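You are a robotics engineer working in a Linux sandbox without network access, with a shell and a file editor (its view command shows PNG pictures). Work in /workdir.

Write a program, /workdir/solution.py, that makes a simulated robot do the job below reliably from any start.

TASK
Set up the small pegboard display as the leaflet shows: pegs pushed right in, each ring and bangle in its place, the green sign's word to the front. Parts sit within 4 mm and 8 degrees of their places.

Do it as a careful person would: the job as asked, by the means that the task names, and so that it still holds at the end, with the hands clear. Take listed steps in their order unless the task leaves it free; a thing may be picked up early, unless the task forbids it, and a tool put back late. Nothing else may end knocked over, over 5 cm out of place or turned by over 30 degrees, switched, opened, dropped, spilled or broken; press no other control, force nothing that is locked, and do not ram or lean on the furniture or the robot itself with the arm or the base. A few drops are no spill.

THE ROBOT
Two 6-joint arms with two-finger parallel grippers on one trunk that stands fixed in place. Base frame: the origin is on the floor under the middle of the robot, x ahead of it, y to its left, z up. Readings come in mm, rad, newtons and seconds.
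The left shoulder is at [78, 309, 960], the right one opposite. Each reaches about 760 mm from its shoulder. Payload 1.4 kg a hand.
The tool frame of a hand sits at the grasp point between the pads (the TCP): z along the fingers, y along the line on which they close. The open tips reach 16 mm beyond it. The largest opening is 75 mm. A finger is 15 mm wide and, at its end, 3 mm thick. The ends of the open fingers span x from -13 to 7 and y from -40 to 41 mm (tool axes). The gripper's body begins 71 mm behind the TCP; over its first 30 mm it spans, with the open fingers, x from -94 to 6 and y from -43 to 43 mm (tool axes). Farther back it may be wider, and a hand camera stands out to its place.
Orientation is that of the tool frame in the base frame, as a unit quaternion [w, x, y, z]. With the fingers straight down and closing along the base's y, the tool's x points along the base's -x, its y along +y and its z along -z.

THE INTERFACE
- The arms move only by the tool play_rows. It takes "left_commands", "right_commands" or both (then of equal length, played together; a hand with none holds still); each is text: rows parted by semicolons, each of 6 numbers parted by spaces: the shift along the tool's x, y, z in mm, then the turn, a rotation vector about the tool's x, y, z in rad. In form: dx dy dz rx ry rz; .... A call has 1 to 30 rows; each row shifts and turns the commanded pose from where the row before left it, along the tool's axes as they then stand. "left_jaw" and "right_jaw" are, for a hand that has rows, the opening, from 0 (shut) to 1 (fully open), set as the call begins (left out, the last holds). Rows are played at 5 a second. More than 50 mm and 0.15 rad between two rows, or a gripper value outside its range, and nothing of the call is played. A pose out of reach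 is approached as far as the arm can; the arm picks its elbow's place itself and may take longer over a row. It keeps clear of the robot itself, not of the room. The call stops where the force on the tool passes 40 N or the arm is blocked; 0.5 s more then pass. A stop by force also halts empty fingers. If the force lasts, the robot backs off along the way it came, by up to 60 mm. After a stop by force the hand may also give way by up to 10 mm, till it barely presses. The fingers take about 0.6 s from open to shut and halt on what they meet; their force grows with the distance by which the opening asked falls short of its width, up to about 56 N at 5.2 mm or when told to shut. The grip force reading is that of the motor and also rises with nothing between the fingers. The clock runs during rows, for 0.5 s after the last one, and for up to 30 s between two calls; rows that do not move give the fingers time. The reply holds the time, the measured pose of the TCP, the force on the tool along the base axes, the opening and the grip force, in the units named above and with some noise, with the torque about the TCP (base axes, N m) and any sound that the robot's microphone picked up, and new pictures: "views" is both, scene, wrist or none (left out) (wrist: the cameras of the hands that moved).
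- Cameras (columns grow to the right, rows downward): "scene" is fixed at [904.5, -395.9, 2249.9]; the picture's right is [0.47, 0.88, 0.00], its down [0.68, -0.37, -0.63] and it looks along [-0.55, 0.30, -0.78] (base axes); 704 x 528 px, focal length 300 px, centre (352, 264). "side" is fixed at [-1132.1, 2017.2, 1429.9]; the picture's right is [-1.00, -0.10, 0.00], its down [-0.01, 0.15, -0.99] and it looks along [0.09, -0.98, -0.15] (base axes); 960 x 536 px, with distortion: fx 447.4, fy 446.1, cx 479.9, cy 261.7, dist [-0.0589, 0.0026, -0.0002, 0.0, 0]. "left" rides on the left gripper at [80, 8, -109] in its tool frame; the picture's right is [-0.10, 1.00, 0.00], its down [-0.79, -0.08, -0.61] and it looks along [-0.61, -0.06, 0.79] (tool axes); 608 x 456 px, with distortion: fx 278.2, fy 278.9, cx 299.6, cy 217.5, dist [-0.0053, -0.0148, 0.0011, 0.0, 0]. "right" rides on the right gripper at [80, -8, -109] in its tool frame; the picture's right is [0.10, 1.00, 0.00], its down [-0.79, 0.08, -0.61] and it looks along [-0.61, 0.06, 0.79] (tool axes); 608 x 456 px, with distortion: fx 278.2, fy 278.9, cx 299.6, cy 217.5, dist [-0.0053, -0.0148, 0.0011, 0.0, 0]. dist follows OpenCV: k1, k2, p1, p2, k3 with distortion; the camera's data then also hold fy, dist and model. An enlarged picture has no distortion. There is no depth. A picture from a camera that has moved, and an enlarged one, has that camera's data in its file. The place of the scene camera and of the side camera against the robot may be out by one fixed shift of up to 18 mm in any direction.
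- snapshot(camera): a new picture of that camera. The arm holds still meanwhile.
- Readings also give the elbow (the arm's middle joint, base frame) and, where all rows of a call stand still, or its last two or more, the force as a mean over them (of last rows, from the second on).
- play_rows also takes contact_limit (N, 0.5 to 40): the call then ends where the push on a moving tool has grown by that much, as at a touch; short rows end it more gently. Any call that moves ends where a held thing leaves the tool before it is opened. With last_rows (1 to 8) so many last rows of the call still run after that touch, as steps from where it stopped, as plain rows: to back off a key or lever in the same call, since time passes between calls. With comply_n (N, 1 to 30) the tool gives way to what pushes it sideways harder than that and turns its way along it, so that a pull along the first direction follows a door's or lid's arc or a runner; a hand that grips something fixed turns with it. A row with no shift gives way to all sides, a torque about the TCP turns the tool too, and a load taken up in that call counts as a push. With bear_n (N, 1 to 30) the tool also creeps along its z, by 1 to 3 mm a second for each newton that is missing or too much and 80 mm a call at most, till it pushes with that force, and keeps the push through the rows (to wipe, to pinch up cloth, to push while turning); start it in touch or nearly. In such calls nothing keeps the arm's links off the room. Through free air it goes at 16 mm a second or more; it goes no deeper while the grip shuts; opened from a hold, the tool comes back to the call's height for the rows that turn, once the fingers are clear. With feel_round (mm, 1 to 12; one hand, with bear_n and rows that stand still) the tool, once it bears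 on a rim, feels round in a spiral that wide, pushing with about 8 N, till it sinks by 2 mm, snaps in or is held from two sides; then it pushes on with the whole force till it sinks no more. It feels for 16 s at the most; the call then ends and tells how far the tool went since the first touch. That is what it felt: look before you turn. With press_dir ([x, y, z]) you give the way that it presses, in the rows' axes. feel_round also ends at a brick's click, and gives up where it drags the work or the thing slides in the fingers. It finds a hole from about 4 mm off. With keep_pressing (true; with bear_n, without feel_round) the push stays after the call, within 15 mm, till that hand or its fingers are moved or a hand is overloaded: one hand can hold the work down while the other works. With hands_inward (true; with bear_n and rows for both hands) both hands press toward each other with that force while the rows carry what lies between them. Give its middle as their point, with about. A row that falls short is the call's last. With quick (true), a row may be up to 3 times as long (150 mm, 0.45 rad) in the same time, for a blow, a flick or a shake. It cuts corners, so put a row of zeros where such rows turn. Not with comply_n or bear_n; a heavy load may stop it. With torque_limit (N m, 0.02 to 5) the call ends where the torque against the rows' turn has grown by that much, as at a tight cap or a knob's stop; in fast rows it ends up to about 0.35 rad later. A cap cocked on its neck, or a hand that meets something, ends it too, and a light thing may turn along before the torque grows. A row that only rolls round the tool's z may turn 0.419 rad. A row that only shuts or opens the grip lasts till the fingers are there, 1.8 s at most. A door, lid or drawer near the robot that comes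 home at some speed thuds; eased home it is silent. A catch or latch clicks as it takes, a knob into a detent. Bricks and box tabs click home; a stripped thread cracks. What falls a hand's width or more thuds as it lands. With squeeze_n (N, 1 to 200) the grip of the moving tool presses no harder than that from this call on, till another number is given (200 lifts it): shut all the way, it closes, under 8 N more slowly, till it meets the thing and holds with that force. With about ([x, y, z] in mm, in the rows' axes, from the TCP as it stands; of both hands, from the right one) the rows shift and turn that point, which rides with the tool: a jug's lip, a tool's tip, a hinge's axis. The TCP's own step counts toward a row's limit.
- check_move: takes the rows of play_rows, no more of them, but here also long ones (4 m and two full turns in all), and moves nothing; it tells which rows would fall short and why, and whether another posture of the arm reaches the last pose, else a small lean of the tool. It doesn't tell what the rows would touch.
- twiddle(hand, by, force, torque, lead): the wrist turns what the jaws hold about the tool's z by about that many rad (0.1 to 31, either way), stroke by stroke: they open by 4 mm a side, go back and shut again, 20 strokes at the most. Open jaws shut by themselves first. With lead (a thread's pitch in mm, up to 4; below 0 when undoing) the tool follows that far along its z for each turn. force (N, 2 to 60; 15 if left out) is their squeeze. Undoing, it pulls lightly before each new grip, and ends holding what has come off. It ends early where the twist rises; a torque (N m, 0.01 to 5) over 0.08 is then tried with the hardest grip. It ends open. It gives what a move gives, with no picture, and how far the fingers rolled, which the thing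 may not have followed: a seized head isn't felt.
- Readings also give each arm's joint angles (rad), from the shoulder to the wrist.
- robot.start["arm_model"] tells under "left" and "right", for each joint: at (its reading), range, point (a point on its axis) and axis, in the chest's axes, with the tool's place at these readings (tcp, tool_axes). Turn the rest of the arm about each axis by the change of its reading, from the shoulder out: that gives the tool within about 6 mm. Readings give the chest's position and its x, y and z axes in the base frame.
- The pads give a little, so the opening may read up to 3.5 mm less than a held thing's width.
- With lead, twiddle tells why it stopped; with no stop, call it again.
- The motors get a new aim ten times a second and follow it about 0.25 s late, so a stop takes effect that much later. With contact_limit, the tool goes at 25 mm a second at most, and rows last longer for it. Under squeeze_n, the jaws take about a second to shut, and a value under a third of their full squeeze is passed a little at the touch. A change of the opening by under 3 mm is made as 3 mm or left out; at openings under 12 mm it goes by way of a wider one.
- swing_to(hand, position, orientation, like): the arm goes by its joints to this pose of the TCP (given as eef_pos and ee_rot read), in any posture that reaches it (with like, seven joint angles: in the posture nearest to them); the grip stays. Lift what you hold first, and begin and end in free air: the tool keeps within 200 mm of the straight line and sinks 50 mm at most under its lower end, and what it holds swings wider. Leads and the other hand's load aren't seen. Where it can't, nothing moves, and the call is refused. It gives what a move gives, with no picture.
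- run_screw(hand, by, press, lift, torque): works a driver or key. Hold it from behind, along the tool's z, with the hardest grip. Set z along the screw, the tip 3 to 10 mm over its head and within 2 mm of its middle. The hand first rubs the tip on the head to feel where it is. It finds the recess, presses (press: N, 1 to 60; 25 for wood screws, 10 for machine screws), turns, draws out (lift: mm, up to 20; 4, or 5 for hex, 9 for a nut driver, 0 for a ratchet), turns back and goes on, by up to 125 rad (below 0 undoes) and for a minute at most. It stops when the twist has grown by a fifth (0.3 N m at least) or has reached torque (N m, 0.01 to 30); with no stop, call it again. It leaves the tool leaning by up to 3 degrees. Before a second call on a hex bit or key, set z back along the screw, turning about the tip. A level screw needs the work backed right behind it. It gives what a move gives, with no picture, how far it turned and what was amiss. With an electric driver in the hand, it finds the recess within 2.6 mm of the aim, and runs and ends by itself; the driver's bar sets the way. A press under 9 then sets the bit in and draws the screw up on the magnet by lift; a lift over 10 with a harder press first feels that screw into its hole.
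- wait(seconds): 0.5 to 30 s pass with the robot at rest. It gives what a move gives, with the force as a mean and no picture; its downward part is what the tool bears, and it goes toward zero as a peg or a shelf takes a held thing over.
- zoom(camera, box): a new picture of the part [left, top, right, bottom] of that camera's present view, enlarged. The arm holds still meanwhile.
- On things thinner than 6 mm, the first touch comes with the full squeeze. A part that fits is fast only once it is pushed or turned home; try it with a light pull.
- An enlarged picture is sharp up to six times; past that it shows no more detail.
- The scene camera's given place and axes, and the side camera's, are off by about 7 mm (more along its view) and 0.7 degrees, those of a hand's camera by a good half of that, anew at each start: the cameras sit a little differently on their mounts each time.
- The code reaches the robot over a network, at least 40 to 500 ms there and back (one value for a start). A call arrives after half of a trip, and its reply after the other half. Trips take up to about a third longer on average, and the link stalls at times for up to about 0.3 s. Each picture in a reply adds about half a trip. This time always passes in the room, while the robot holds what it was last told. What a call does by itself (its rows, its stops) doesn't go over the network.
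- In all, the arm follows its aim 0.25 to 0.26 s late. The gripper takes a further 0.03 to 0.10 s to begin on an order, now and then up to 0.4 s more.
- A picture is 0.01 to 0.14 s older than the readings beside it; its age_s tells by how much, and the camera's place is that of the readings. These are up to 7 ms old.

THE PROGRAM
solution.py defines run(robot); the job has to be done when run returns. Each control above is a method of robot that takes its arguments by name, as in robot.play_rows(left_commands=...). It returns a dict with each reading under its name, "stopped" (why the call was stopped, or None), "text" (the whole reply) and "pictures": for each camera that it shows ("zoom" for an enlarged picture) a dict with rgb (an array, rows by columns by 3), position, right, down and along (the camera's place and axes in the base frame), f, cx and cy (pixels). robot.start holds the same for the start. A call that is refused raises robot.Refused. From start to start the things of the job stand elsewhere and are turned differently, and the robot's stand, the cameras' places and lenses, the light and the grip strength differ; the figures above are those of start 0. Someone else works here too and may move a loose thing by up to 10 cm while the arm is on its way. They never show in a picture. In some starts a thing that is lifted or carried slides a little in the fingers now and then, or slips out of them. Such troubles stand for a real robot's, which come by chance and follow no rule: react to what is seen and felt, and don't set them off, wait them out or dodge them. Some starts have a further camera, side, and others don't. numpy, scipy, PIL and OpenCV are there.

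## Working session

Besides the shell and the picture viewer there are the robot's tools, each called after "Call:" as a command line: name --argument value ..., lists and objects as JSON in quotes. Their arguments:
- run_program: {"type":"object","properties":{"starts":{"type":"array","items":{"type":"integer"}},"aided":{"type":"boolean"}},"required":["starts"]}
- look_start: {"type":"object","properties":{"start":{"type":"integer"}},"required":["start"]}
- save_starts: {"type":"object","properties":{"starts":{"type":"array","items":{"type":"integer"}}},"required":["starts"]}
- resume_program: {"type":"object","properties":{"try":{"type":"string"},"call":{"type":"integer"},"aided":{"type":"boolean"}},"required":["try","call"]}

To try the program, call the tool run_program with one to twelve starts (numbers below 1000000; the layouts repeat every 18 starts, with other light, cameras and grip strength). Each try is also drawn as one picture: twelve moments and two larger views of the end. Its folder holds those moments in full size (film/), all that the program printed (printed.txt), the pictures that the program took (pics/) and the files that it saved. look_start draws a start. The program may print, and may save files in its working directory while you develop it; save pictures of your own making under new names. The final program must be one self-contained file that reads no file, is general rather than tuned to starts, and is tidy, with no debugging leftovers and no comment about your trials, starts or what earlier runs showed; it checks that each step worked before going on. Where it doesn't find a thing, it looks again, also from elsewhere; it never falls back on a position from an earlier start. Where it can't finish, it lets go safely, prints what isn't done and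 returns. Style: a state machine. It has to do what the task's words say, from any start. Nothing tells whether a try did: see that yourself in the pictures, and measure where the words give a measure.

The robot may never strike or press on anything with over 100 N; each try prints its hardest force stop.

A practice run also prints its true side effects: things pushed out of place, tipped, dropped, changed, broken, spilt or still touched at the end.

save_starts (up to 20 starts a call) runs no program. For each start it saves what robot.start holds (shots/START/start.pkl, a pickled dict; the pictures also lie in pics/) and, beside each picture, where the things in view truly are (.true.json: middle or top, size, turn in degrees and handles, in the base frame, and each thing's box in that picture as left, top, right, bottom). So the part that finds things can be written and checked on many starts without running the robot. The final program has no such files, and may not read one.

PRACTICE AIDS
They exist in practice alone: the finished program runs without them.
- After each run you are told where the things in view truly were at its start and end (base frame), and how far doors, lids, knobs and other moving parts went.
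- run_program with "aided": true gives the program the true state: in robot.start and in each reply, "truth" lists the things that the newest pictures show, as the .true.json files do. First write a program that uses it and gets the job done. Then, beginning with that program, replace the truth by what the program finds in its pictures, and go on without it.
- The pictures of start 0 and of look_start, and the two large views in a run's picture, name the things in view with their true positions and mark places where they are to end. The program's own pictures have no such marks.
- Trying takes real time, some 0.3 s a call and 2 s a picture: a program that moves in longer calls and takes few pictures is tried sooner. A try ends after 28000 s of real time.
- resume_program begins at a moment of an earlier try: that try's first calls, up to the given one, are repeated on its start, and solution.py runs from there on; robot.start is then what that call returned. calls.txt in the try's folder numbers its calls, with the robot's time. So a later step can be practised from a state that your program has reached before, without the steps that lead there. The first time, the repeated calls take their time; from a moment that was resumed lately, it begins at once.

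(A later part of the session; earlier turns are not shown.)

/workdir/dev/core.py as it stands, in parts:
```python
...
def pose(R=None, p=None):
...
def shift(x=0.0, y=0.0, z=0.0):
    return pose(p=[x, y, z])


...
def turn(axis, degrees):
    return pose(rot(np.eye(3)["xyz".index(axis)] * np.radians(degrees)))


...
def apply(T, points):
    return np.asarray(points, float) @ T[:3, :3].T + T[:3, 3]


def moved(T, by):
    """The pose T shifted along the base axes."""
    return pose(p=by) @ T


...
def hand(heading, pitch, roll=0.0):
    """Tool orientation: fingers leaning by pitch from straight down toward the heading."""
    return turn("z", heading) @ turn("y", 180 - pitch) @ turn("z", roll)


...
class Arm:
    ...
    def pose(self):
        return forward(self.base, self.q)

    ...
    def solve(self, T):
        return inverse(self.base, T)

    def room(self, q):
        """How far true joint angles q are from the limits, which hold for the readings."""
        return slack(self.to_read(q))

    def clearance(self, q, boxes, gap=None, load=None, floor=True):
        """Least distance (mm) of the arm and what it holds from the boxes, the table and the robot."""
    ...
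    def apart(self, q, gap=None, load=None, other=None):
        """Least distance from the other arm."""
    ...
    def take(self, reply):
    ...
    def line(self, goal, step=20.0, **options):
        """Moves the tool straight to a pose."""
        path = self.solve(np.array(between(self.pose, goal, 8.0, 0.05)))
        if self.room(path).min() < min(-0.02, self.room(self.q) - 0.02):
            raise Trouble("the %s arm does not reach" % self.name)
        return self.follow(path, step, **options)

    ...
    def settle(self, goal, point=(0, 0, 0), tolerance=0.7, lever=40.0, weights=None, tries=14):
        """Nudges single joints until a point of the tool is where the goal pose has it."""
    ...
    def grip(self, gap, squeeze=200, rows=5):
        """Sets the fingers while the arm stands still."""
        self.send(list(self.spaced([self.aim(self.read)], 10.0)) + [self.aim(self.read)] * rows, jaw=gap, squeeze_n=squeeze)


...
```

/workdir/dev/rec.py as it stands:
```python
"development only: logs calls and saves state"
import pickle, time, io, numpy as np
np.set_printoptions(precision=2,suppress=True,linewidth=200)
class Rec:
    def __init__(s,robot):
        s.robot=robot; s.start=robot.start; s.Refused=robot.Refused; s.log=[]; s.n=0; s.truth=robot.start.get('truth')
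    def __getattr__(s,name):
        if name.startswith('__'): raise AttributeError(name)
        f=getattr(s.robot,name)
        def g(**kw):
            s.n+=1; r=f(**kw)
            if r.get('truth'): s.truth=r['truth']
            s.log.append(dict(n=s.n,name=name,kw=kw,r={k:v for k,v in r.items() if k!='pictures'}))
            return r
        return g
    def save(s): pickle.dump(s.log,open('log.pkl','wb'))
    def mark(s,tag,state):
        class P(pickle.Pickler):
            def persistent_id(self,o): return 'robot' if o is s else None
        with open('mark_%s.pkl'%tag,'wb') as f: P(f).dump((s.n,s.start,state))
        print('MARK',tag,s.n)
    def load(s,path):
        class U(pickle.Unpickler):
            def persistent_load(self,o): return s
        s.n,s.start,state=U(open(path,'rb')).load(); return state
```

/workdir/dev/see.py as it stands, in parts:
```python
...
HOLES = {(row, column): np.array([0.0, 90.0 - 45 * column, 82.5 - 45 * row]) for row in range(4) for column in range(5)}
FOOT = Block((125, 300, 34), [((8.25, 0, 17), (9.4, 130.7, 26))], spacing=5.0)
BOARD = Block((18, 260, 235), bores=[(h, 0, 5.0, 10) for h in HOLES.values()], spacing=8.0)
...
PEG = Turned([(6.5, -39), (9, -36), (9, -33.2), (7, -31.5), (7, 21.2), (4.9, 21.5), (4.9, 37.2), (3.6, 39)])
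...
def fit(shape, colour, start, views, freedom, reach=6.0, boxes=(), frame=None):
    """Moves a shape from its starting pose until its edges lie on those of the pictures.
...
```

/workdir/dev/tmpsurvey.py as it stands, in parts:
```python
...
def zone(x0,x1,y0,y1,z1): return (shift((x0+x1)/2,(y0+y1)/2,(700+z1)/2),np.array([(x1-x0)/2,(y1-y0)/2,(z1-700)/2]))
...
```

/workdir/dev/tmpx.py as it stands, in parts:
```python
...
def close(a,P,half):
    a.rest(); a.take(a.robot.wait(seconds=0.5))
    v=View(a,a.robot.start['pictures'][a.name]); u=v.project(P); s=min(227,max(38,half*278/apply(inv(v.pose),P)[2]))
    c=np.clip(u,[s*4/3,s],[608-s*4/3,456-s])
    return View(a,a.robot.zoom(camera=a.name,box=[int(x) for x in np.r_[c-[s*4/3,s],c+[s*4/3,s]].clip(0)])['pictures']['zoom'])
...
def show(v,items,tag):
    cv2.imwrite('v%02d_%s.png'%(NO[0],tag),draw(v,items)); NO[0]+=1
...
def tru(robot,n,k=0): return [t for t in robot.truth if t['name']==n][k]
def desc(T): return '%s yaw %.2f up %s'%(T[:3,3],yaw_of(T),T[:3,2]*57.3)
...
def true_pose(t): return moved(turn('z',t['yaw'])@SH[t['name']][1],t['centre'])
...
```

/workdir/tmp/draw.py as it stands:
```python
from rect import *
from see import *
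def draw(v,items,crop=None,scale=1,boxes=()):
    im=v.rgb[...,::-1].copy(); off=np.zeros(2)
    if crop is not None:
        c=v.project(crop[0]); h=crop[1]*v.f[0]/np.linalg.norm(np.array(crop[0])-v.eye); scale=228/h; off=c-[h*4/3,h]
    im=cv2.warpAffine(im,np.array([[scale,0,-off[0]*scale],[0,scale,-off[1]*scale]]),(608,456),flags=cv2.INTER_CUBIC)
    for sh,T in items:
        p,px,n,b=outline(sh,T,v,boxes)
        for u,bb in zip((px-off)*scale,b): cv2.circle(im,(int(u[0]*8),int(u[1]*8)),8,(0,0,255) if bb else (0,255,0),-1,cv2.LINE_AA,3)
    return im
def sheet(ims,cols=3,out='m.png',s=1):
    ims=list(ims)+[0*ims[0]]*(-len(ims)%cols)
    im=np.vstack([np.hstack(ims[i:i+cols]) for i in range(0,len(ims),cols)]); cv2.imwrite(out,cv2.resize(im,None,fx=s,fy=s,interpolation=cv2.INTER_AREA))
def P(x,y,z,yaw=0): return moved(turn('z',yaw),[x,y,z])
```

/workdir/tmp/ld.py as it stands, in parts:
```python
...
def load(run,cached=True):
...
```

Call:
resume_program --try "022_start11" --call 116 --aided true

```text
start 11: the program ran to its end; ended at 248 s after 18 calls; force stops 0; side effects: show board is still touched; picture: runs/023_start11/film.png
truly, at the start (base frame, mm): display foot middle [450.0, 3.0, 757.0], turned -82.0 degrees; small pegboard middle [411.0, 299.0, 865.0], turned -1.0 degrees; display peg middle [274.0, 115.0, 759.0], turned -80.0 degrees; display peg middle [281.0, 77.0, 759.0], turned -80.0 degrees; display peg middle [287.0, 42.0, 759.0], turned -80.0 degrees; display peg middle [293.0, 6.0, 759.0], turned -80.0 degrees; display peg middle [299.0, -29.0, 759.0], turned -80.0 degrees; display peg middle [305.0, -65.0, 759.0], turned -80.0 degrees; ring shelf middle [329.0, 209.0, 748.0], turned 176.0 degrees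; ring cone middle [557.0, -225.0, 764.0], turned -105.0 degrees; wide band ring middle [506.0, -228.0, 744.0], turned -66.0 degrees; ring cone middle [440.0, -259.0, 764.0], turned -94.0 degrees; wide band ring middle [421.0, -189.0, 744.0], turned -80.0 degrees; resin bangle middle [321.0, -277.0, 748.0], turned -101.0 degrees; resin bangle middle [210.0, -152.0, 748.0], turned -103.0 degrees; resin bangle middle [209.0, -289.0, 748.0], turned -86.0 degrees
truly, at the end (base frame, mm): display foot middle [439.0, 8.0, 757.0], turned -82.0 degrees; small pegboard middle [449.0, 9.0, 864.0], turned -82.0 degrees; display peg middle [274.0, 115.0, 759.0], turned -80.0 degrees; display peg middle [281.0, 77.0, 759.0], turned -80.0 degrees; display peg middle [287.0, 42.0, 759.0], turned -80.0 degrees; display peg middle [293.0, 6.0, 759.0], turned -80.0 degrees; display peg middle [299.0, -29.0, 759.0], turned -80.0 degrees; display peg middle [305.0, -65.0, 759.0], turned -80.0 degrees; ring shelf middle [329.0, 209.0, 748.0], turned 176.0 degrees; ring cone middle [557.0, -225.0, 764.0], turned -105.0 degrees; wide band ring middle [506.0, -228.0, 744.0], turned -66.0 degrees; ring cone middle [440.0, -259.0, 764.0], turned -94.0 degrees; wide band ring middle [421.0, -189.0, 744.0], turned -80.0 degrees; resin bangle middle [321.0, -277.0, 748.0], turned -101.0 degrees; resin bangle middle [210.0, -152.0, 748.0], turned -103.0 degrees; resin bangle middle [209.0, -289.0, 748.0], turned -86.0 degrees
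1.419407386885623
hover [ 3.33 -4.56  6.88] [-2.87 -9.85  0.21] F [-4.2  1.1 -6.6] lag [-2. 10. -2.  9. -7. -5.] [440.0, 4.0, 904.0] 11 [781.0, 1028.0] [450.0, 3.0, 757.0] []
down [ 6.22 -7.13 -3.18] [ -3.28 -10.36   0.38] F [1.8 0.6 0.1] lag [  1.  16.  18. -15.  -6.  -3.] [442.0, 3.0, 896.0] 11 [771.0, 1020.0] [450.0, 3.0, 757.0] []
side [ 0.73 -3.07 -6.63] [-3.13 -9.98  0.38] F [ 4.7 -2.3 -1.8] lag [ 4. -5. 11.  1.  2.  7.] [436.0, 6.0, 891.0] 11 [768.0, 1014.0] [449.0, 3.0, 757.0] []
(-9, 3, 7) [-5.65  4.46 -6.69] [-2.27 -6.89  0.5 ] F [-3.4  0.2 -5. ] lag [  8.  15.  -8. -12.  16.   6.] [436.0, 11.0, 890.0] 8 [768.0, 1012.0] [443.0, 7.0, 757.0] []
(-11, 3, 4) [-7.28  5.13 -8.08] [-2.28 -3.75  0.59] F [-3.   0.2 -6.1] lag [  7.  20. -13. -12.  16.   9.] [441.0, 13.0, 889.0] 5 [767.0, 1011.0] [442.0, 8.0, 757.0] []
(-13, 3, 2) [ -8.99   6.33 -12.18] [-1.98 -1.22  0.6 ] F [-7.   1.2 -7.2] lag [  5.  10.  -8. -18.  15.  10.] [445.0, 14.0, 884.0] 2 [763.0, 1005.0] [440.0, 9.0, 757.0] []
(-14, 3, 0) [-11.09   7.43 -13.97] [-1.95  1.05  0.65] F [-4.   0.2 -6.5] lag [  3.  12. -16. -16.  13.  11.] [447.0, 15.0, 882.0] 2 [760.0, 1003.0] [439.0, 10.0, 757.0] []
(-15, 2, 0) [-12.75   6.46 -14.66] [-1.69  1.37  0.5 ] F [-4.6  0.2 -5.8] lag [ -4.  18. -25. -14.  -6.  10.] [447.0, 15.0, 880.0] 2 [760.0, 1001.0] [438.0, 11.0, 757.0] []
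(-17, 1, 0) [-13.48   7.25 -15.42] [-0.59  1.3   0.55] F [-1.6  1.9 -4.5] lag [ -3.  23. -27. -16.  -3.  11.] [447.0, 14.0, 877.0] 1 [759.0, 995.0] [437.0, 11.0, 757.0] []
(-22, 0, 0) [-14.11   7.59 -16.4 ] [0.08 1.48 0.53] F [-4.1  2.5 -3.3] lag [ -9.  28. -18. -30. -12.   9.] [447.0, 13.0, 875.0] 1 [756.0, 993.0] [437.0, 12.0, 757.0] []
(-30, 0, 0) [-14.11   7.27 -16.61] [0.05 1.48 0.55] F [0.4 2.1 1. ] lag [ -8.  32.   8. -59. -12.  10.] [447.0, 13.0, 875.0] 1 [756.0, 993.0] [437.0, 12.0, 757.0] []
end [-10.26   2.27 -26.48] [-0.53  0.95  0.44] F [-1.7  1.1 -2.8] lag [ -4.  32.   6. -42. -16.  16.] [449.0, 9.0, 866.0] 1 [748.0, 984.0] [439.0, 8.0, 757.0] []
press [ -8.69   6.08 -27.71] [-0.07  0.7   0.57] F [ 1.2 -0.2 14.3] lag [-1. -7. -6. -5. 16. -9.] [449.0, 9.0, 864.0] 1 [746.0, 981.0] [439.0, 8.0, 757.0] []
free [ -9.7    4.57 -28.1 ] [-0.24  0.87  0.4 ] F [ 2.2 -0.9  1.2] lag [ -1.   4.   2.   9. -12.   2.] [449.0, 9.0, 864.0] 1 [746.0, 981.0] [439.0, 8.0, 757.0] []
MARK in 134
```

```bash
cd /workdir; cp solution.py tmp/exp_insert.py
sed -i 's/((8.25, 0, 17), (9.4, 130.7, 26))/((8.25, 0, 17), (9.4, 130.7, 28))/' dev/see.py
cat > solution.py <<'E'
import sys,re; sys.path.insert(0,'/workdir/dev')
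from tmpx import *
def run(robot):
  robot=Rec(robot); A,V,F,H=robot.load('/workdir/runs/023_start11/mark_in.pkl'); a=A['left']; r=A['right']
  try:
    r.take(robot.wait(seconds=.5)); Bd=a.pose@H; a.load=np.zeros((0,4))
    pegs=[t for t in robot.truth if t['name']=='display peg']; t=min(pegs,key=lambda t:t['centre'][1])
    P=fit(PEG,None,true_pose(t),V,(1,3,3,2,1,.1),3).pose; print(P[:3,3],P[:3,2]); hd=np.degrees(np.arctan2(P[1,2],P[0,2]))
    B=[zone(130,1200,-1000,1000,772),(Bd,BOARD.half),(true_pose(tru(robot,'display foot')),FOOT.half)]
    def grasp(P): return moved(hand(np.degrees(np.arctan2(P[1,2],P[0,2])),35),apply(P,[0,0,-21])+[0,0,3])@shift(0,0,-4)
    G=grasp(P); r.grip(30); print(r.clearance(r.solve(G),[]),r.room(r.solve(G)))
    r.go(moved(G,[0,0,50]),B); r.line(moved(G,[0,0,25])); v=close(r,P[:3,3],50)
    f=fit(PEG,None,P,[v],(.5,3,3,3,.5,.1),4); show(v,[(PEG,f.pose)],'peg'); P=f.pose; print(P[:3,3],P[:3,2],f.support,tru(robot,'display peg',5)); G=grasp(P)
    r.line(G,step=8); print(r.settle(G,tolerance=1)); r.grip(0,rows=8); print('gap',r.gap); G=r.pose
    r.line(moved(G,[0,0,50])); K=inv(G)@P; K[1,3]=0; print('expect',K[:3,3],K[:3,2])
    v=close(r,apply(r.pose@K,[0,0,-10]),30); f=fit(PEG,None,r.pose@K,[v],(3,1.5,3,.5,4,1),4,frame=r.pose); show(v,[(PEG,f.pose)],'held'); K=inv(r.pose)@f.pose; print('held',K[:3,3],K[:3,2],f.support,f.spread)
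    hole=HOLES[1,3]+[-9,0,0]
    def goal(d): return Bd@pose(p=hole+[d,0,0])@turn('y',90)@shift(0,0,-39)@inv(K)
    r.load=np.c_[apply(K,[[0,0,z] for z in(-30,-15,0,15,30)]),[8]*5]
    print(r.apart(r.solve(goal(17))),r.clearance(r.solve(goal(-30)),B))
    r.go(goal(-30),B,margin=10); r.line(goal(-8)); v=close(r,apply(Bd,hole),80); w=close(r,apply(Bd,hole),20)
    f=fit(BOARD,None,Bd,[v],(3,3,3,.5,1,1),4); Bd=f.pose; print(desc(Bd),f.support,f.spread); show(v,[(BOARD,Bd),(PEG,r.pose@K)],'hole'); show(w,[(BOARD,Bd),(PEG,r.pose@K)],'hole')
    print('settle',r.settle(goal(-3),apply(K,[0,0,39]),.5,30),apply(inv(Bd)@r.pose@K,[0,0,39])-hole)
    robot.mark('athole',(A,V,Bd,K))
  finally:
    robot.save()
E
```

```text
(no output)
```

Call:
resume_program --try "023_start11" --call 134 --aided true

```text
start 11: the program crashed; ended at 254 s after 3 calls; force stops 0; side effects: show board is still touched; picture: runs/024_start11/film.png
truly, at the start (base frame, mm): display foot middle [450.0, 3.0, 757.0], turned -82.0 degrees; small pegboard middle [411.0, 299.0, 865.0], turned -1.0 degrees; display peg middle [274.0, 115.0, 759.0], turned -80.0 degrees; display peg middle [281.0, 77.0, 759.0], turned -80.0 degrees; display peg middle [287.0, 42.0, 759.0], turned -80.0 degrees; display peg middle [293.0, 6.0, 759.0], turned -80.0 degrees; display peg middle [299.0, -29.0, 759.0], turned -80.0 degrees; display peg middle [305.0, -65.0, 759.0], turned -80.0 degrees; ring shelf middle [329.0, 209.0, 748.0], turned 176.0 degrees; ring cone middle [557.0, -225.0, 764.0], turned -105.0 degrees; wide band ring middle [506.0, -228.0, 744.0], turned -66.0 degrees; ring cone middle [440.0, -259.0, 764.0], turned -94.0 degrees; wide band ring middle [421.0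, -189.0, 744.0], turned -80.0 degrees; resin bangle middle [321.0, -277.0, 748.0], turned -101.0 degrees; resin bangle middle [210.0, -152.0, 748.0], turned -103.0 degrees; resin bangle middle [209.0, -289.0, 748.0], turned -86.0 degrees
truly, at the end (base frame, mm): display foot middle [439.0, 8.0, 757.0], turned -82.0 degrees; small pegboard middle [449.0, 9.0, 864.0], turned -82.0 degrees; display peg middle [274.0, 115.0, 759.0], turned -80.0 degrees; display peg middle [281.0, 77.0, 759.0], turned -80.0 degrees; display peg middle [287.0, 42.0, 759.0], turned -80.0 degrees; display peg middle [293.0, 6.0, 759.0], turned -80.0 degrees; display peg middle [299.0, -29.0, 759.0], turned -80.0 degrees; display peg middle [305.0, -65.0, 759.0], turned -80.0 degrees; ring shelf middle [329.0, 209.0, 748.0], turned 176.0 degrees; ring cone middle [557.0, -225.0, 764.0], turned -105.0 degrees; wide band ring middle [506.0, -228.0, 744.0], turned -66.0 degrees; ring cone middle [440.0, -259.0, 764.0], turned -94.0 degrees; wide band ring middle [421.0, -189.0, 744.0], turned -80.0 degrees; resin bangle middle [321.0, -277.0, 748.0], turned -101.0 degrees; resin bangle middle [210.0, -152.0, 748.0], turned -103.0 degrees; resin bangle middle [209.0, -289.0, 748.0], turned -86.0 degrees
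[305.82 -64.89 759.15] [ 0.98  0.17 -0.01]
-35.55142222840675 0.5371305407857236
Traceback (most recent call last):
  File "solution.py", line 12, in run
    r.go(moved(G,[0,0,50]),B); r.line(moved(G,[0,0,25])); v=close(r,P[:3,3],50)
    ~~~~^^^^^^^^^^^^^^^^^^^^^
  File "/workdir/dev/core.py", line 440, in go
    raise Trouble("the %s arm was stopped on its way" % self.name)
core.Trouble: the right arm was stopped on its way
```

```bash
cd /workdir; ls; ls dev tmp runs
```

```text
dev
pics
runs
shots
solution.py
start0
tmp
dev:
__pycache__
base.py
cal.py
core.py
rec.py
see.py
tmplook.py
tmpsurvey.py
tmpx.py

runs:
002_start0
003_start8
004_start10
004_start11
004_start12
004_start16
004_start28
004_start4
005_start0
006_start0
006_start18
006_start36
007_start0
008_start0
009_start0
009_start3
010_start3
011_start0
011_start10
011_start21
011_start8
012_start21
013_start21
014_start8
015_start8
016_start8
017_start8
018_start8
019_start8
020_start11
021_start11
022_start11
023_start11
024_start11

tmp:
__pycache__
cal1.py
cal2.py
design.py
diag1.py
diag2.py
diag3.py
diag4.py
diag5.py
diag_free.pkl
diag_tracks.pkl
draw.py
exp_board.py
exp_insert.py
f.py
fk.py
fr.py
kp.py
kp2.py
ld.py
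list.py
m.png
m2.png
mont.py
ortho.py
reach1.py
rect.py
slab.py
t1.py
t2.py
```

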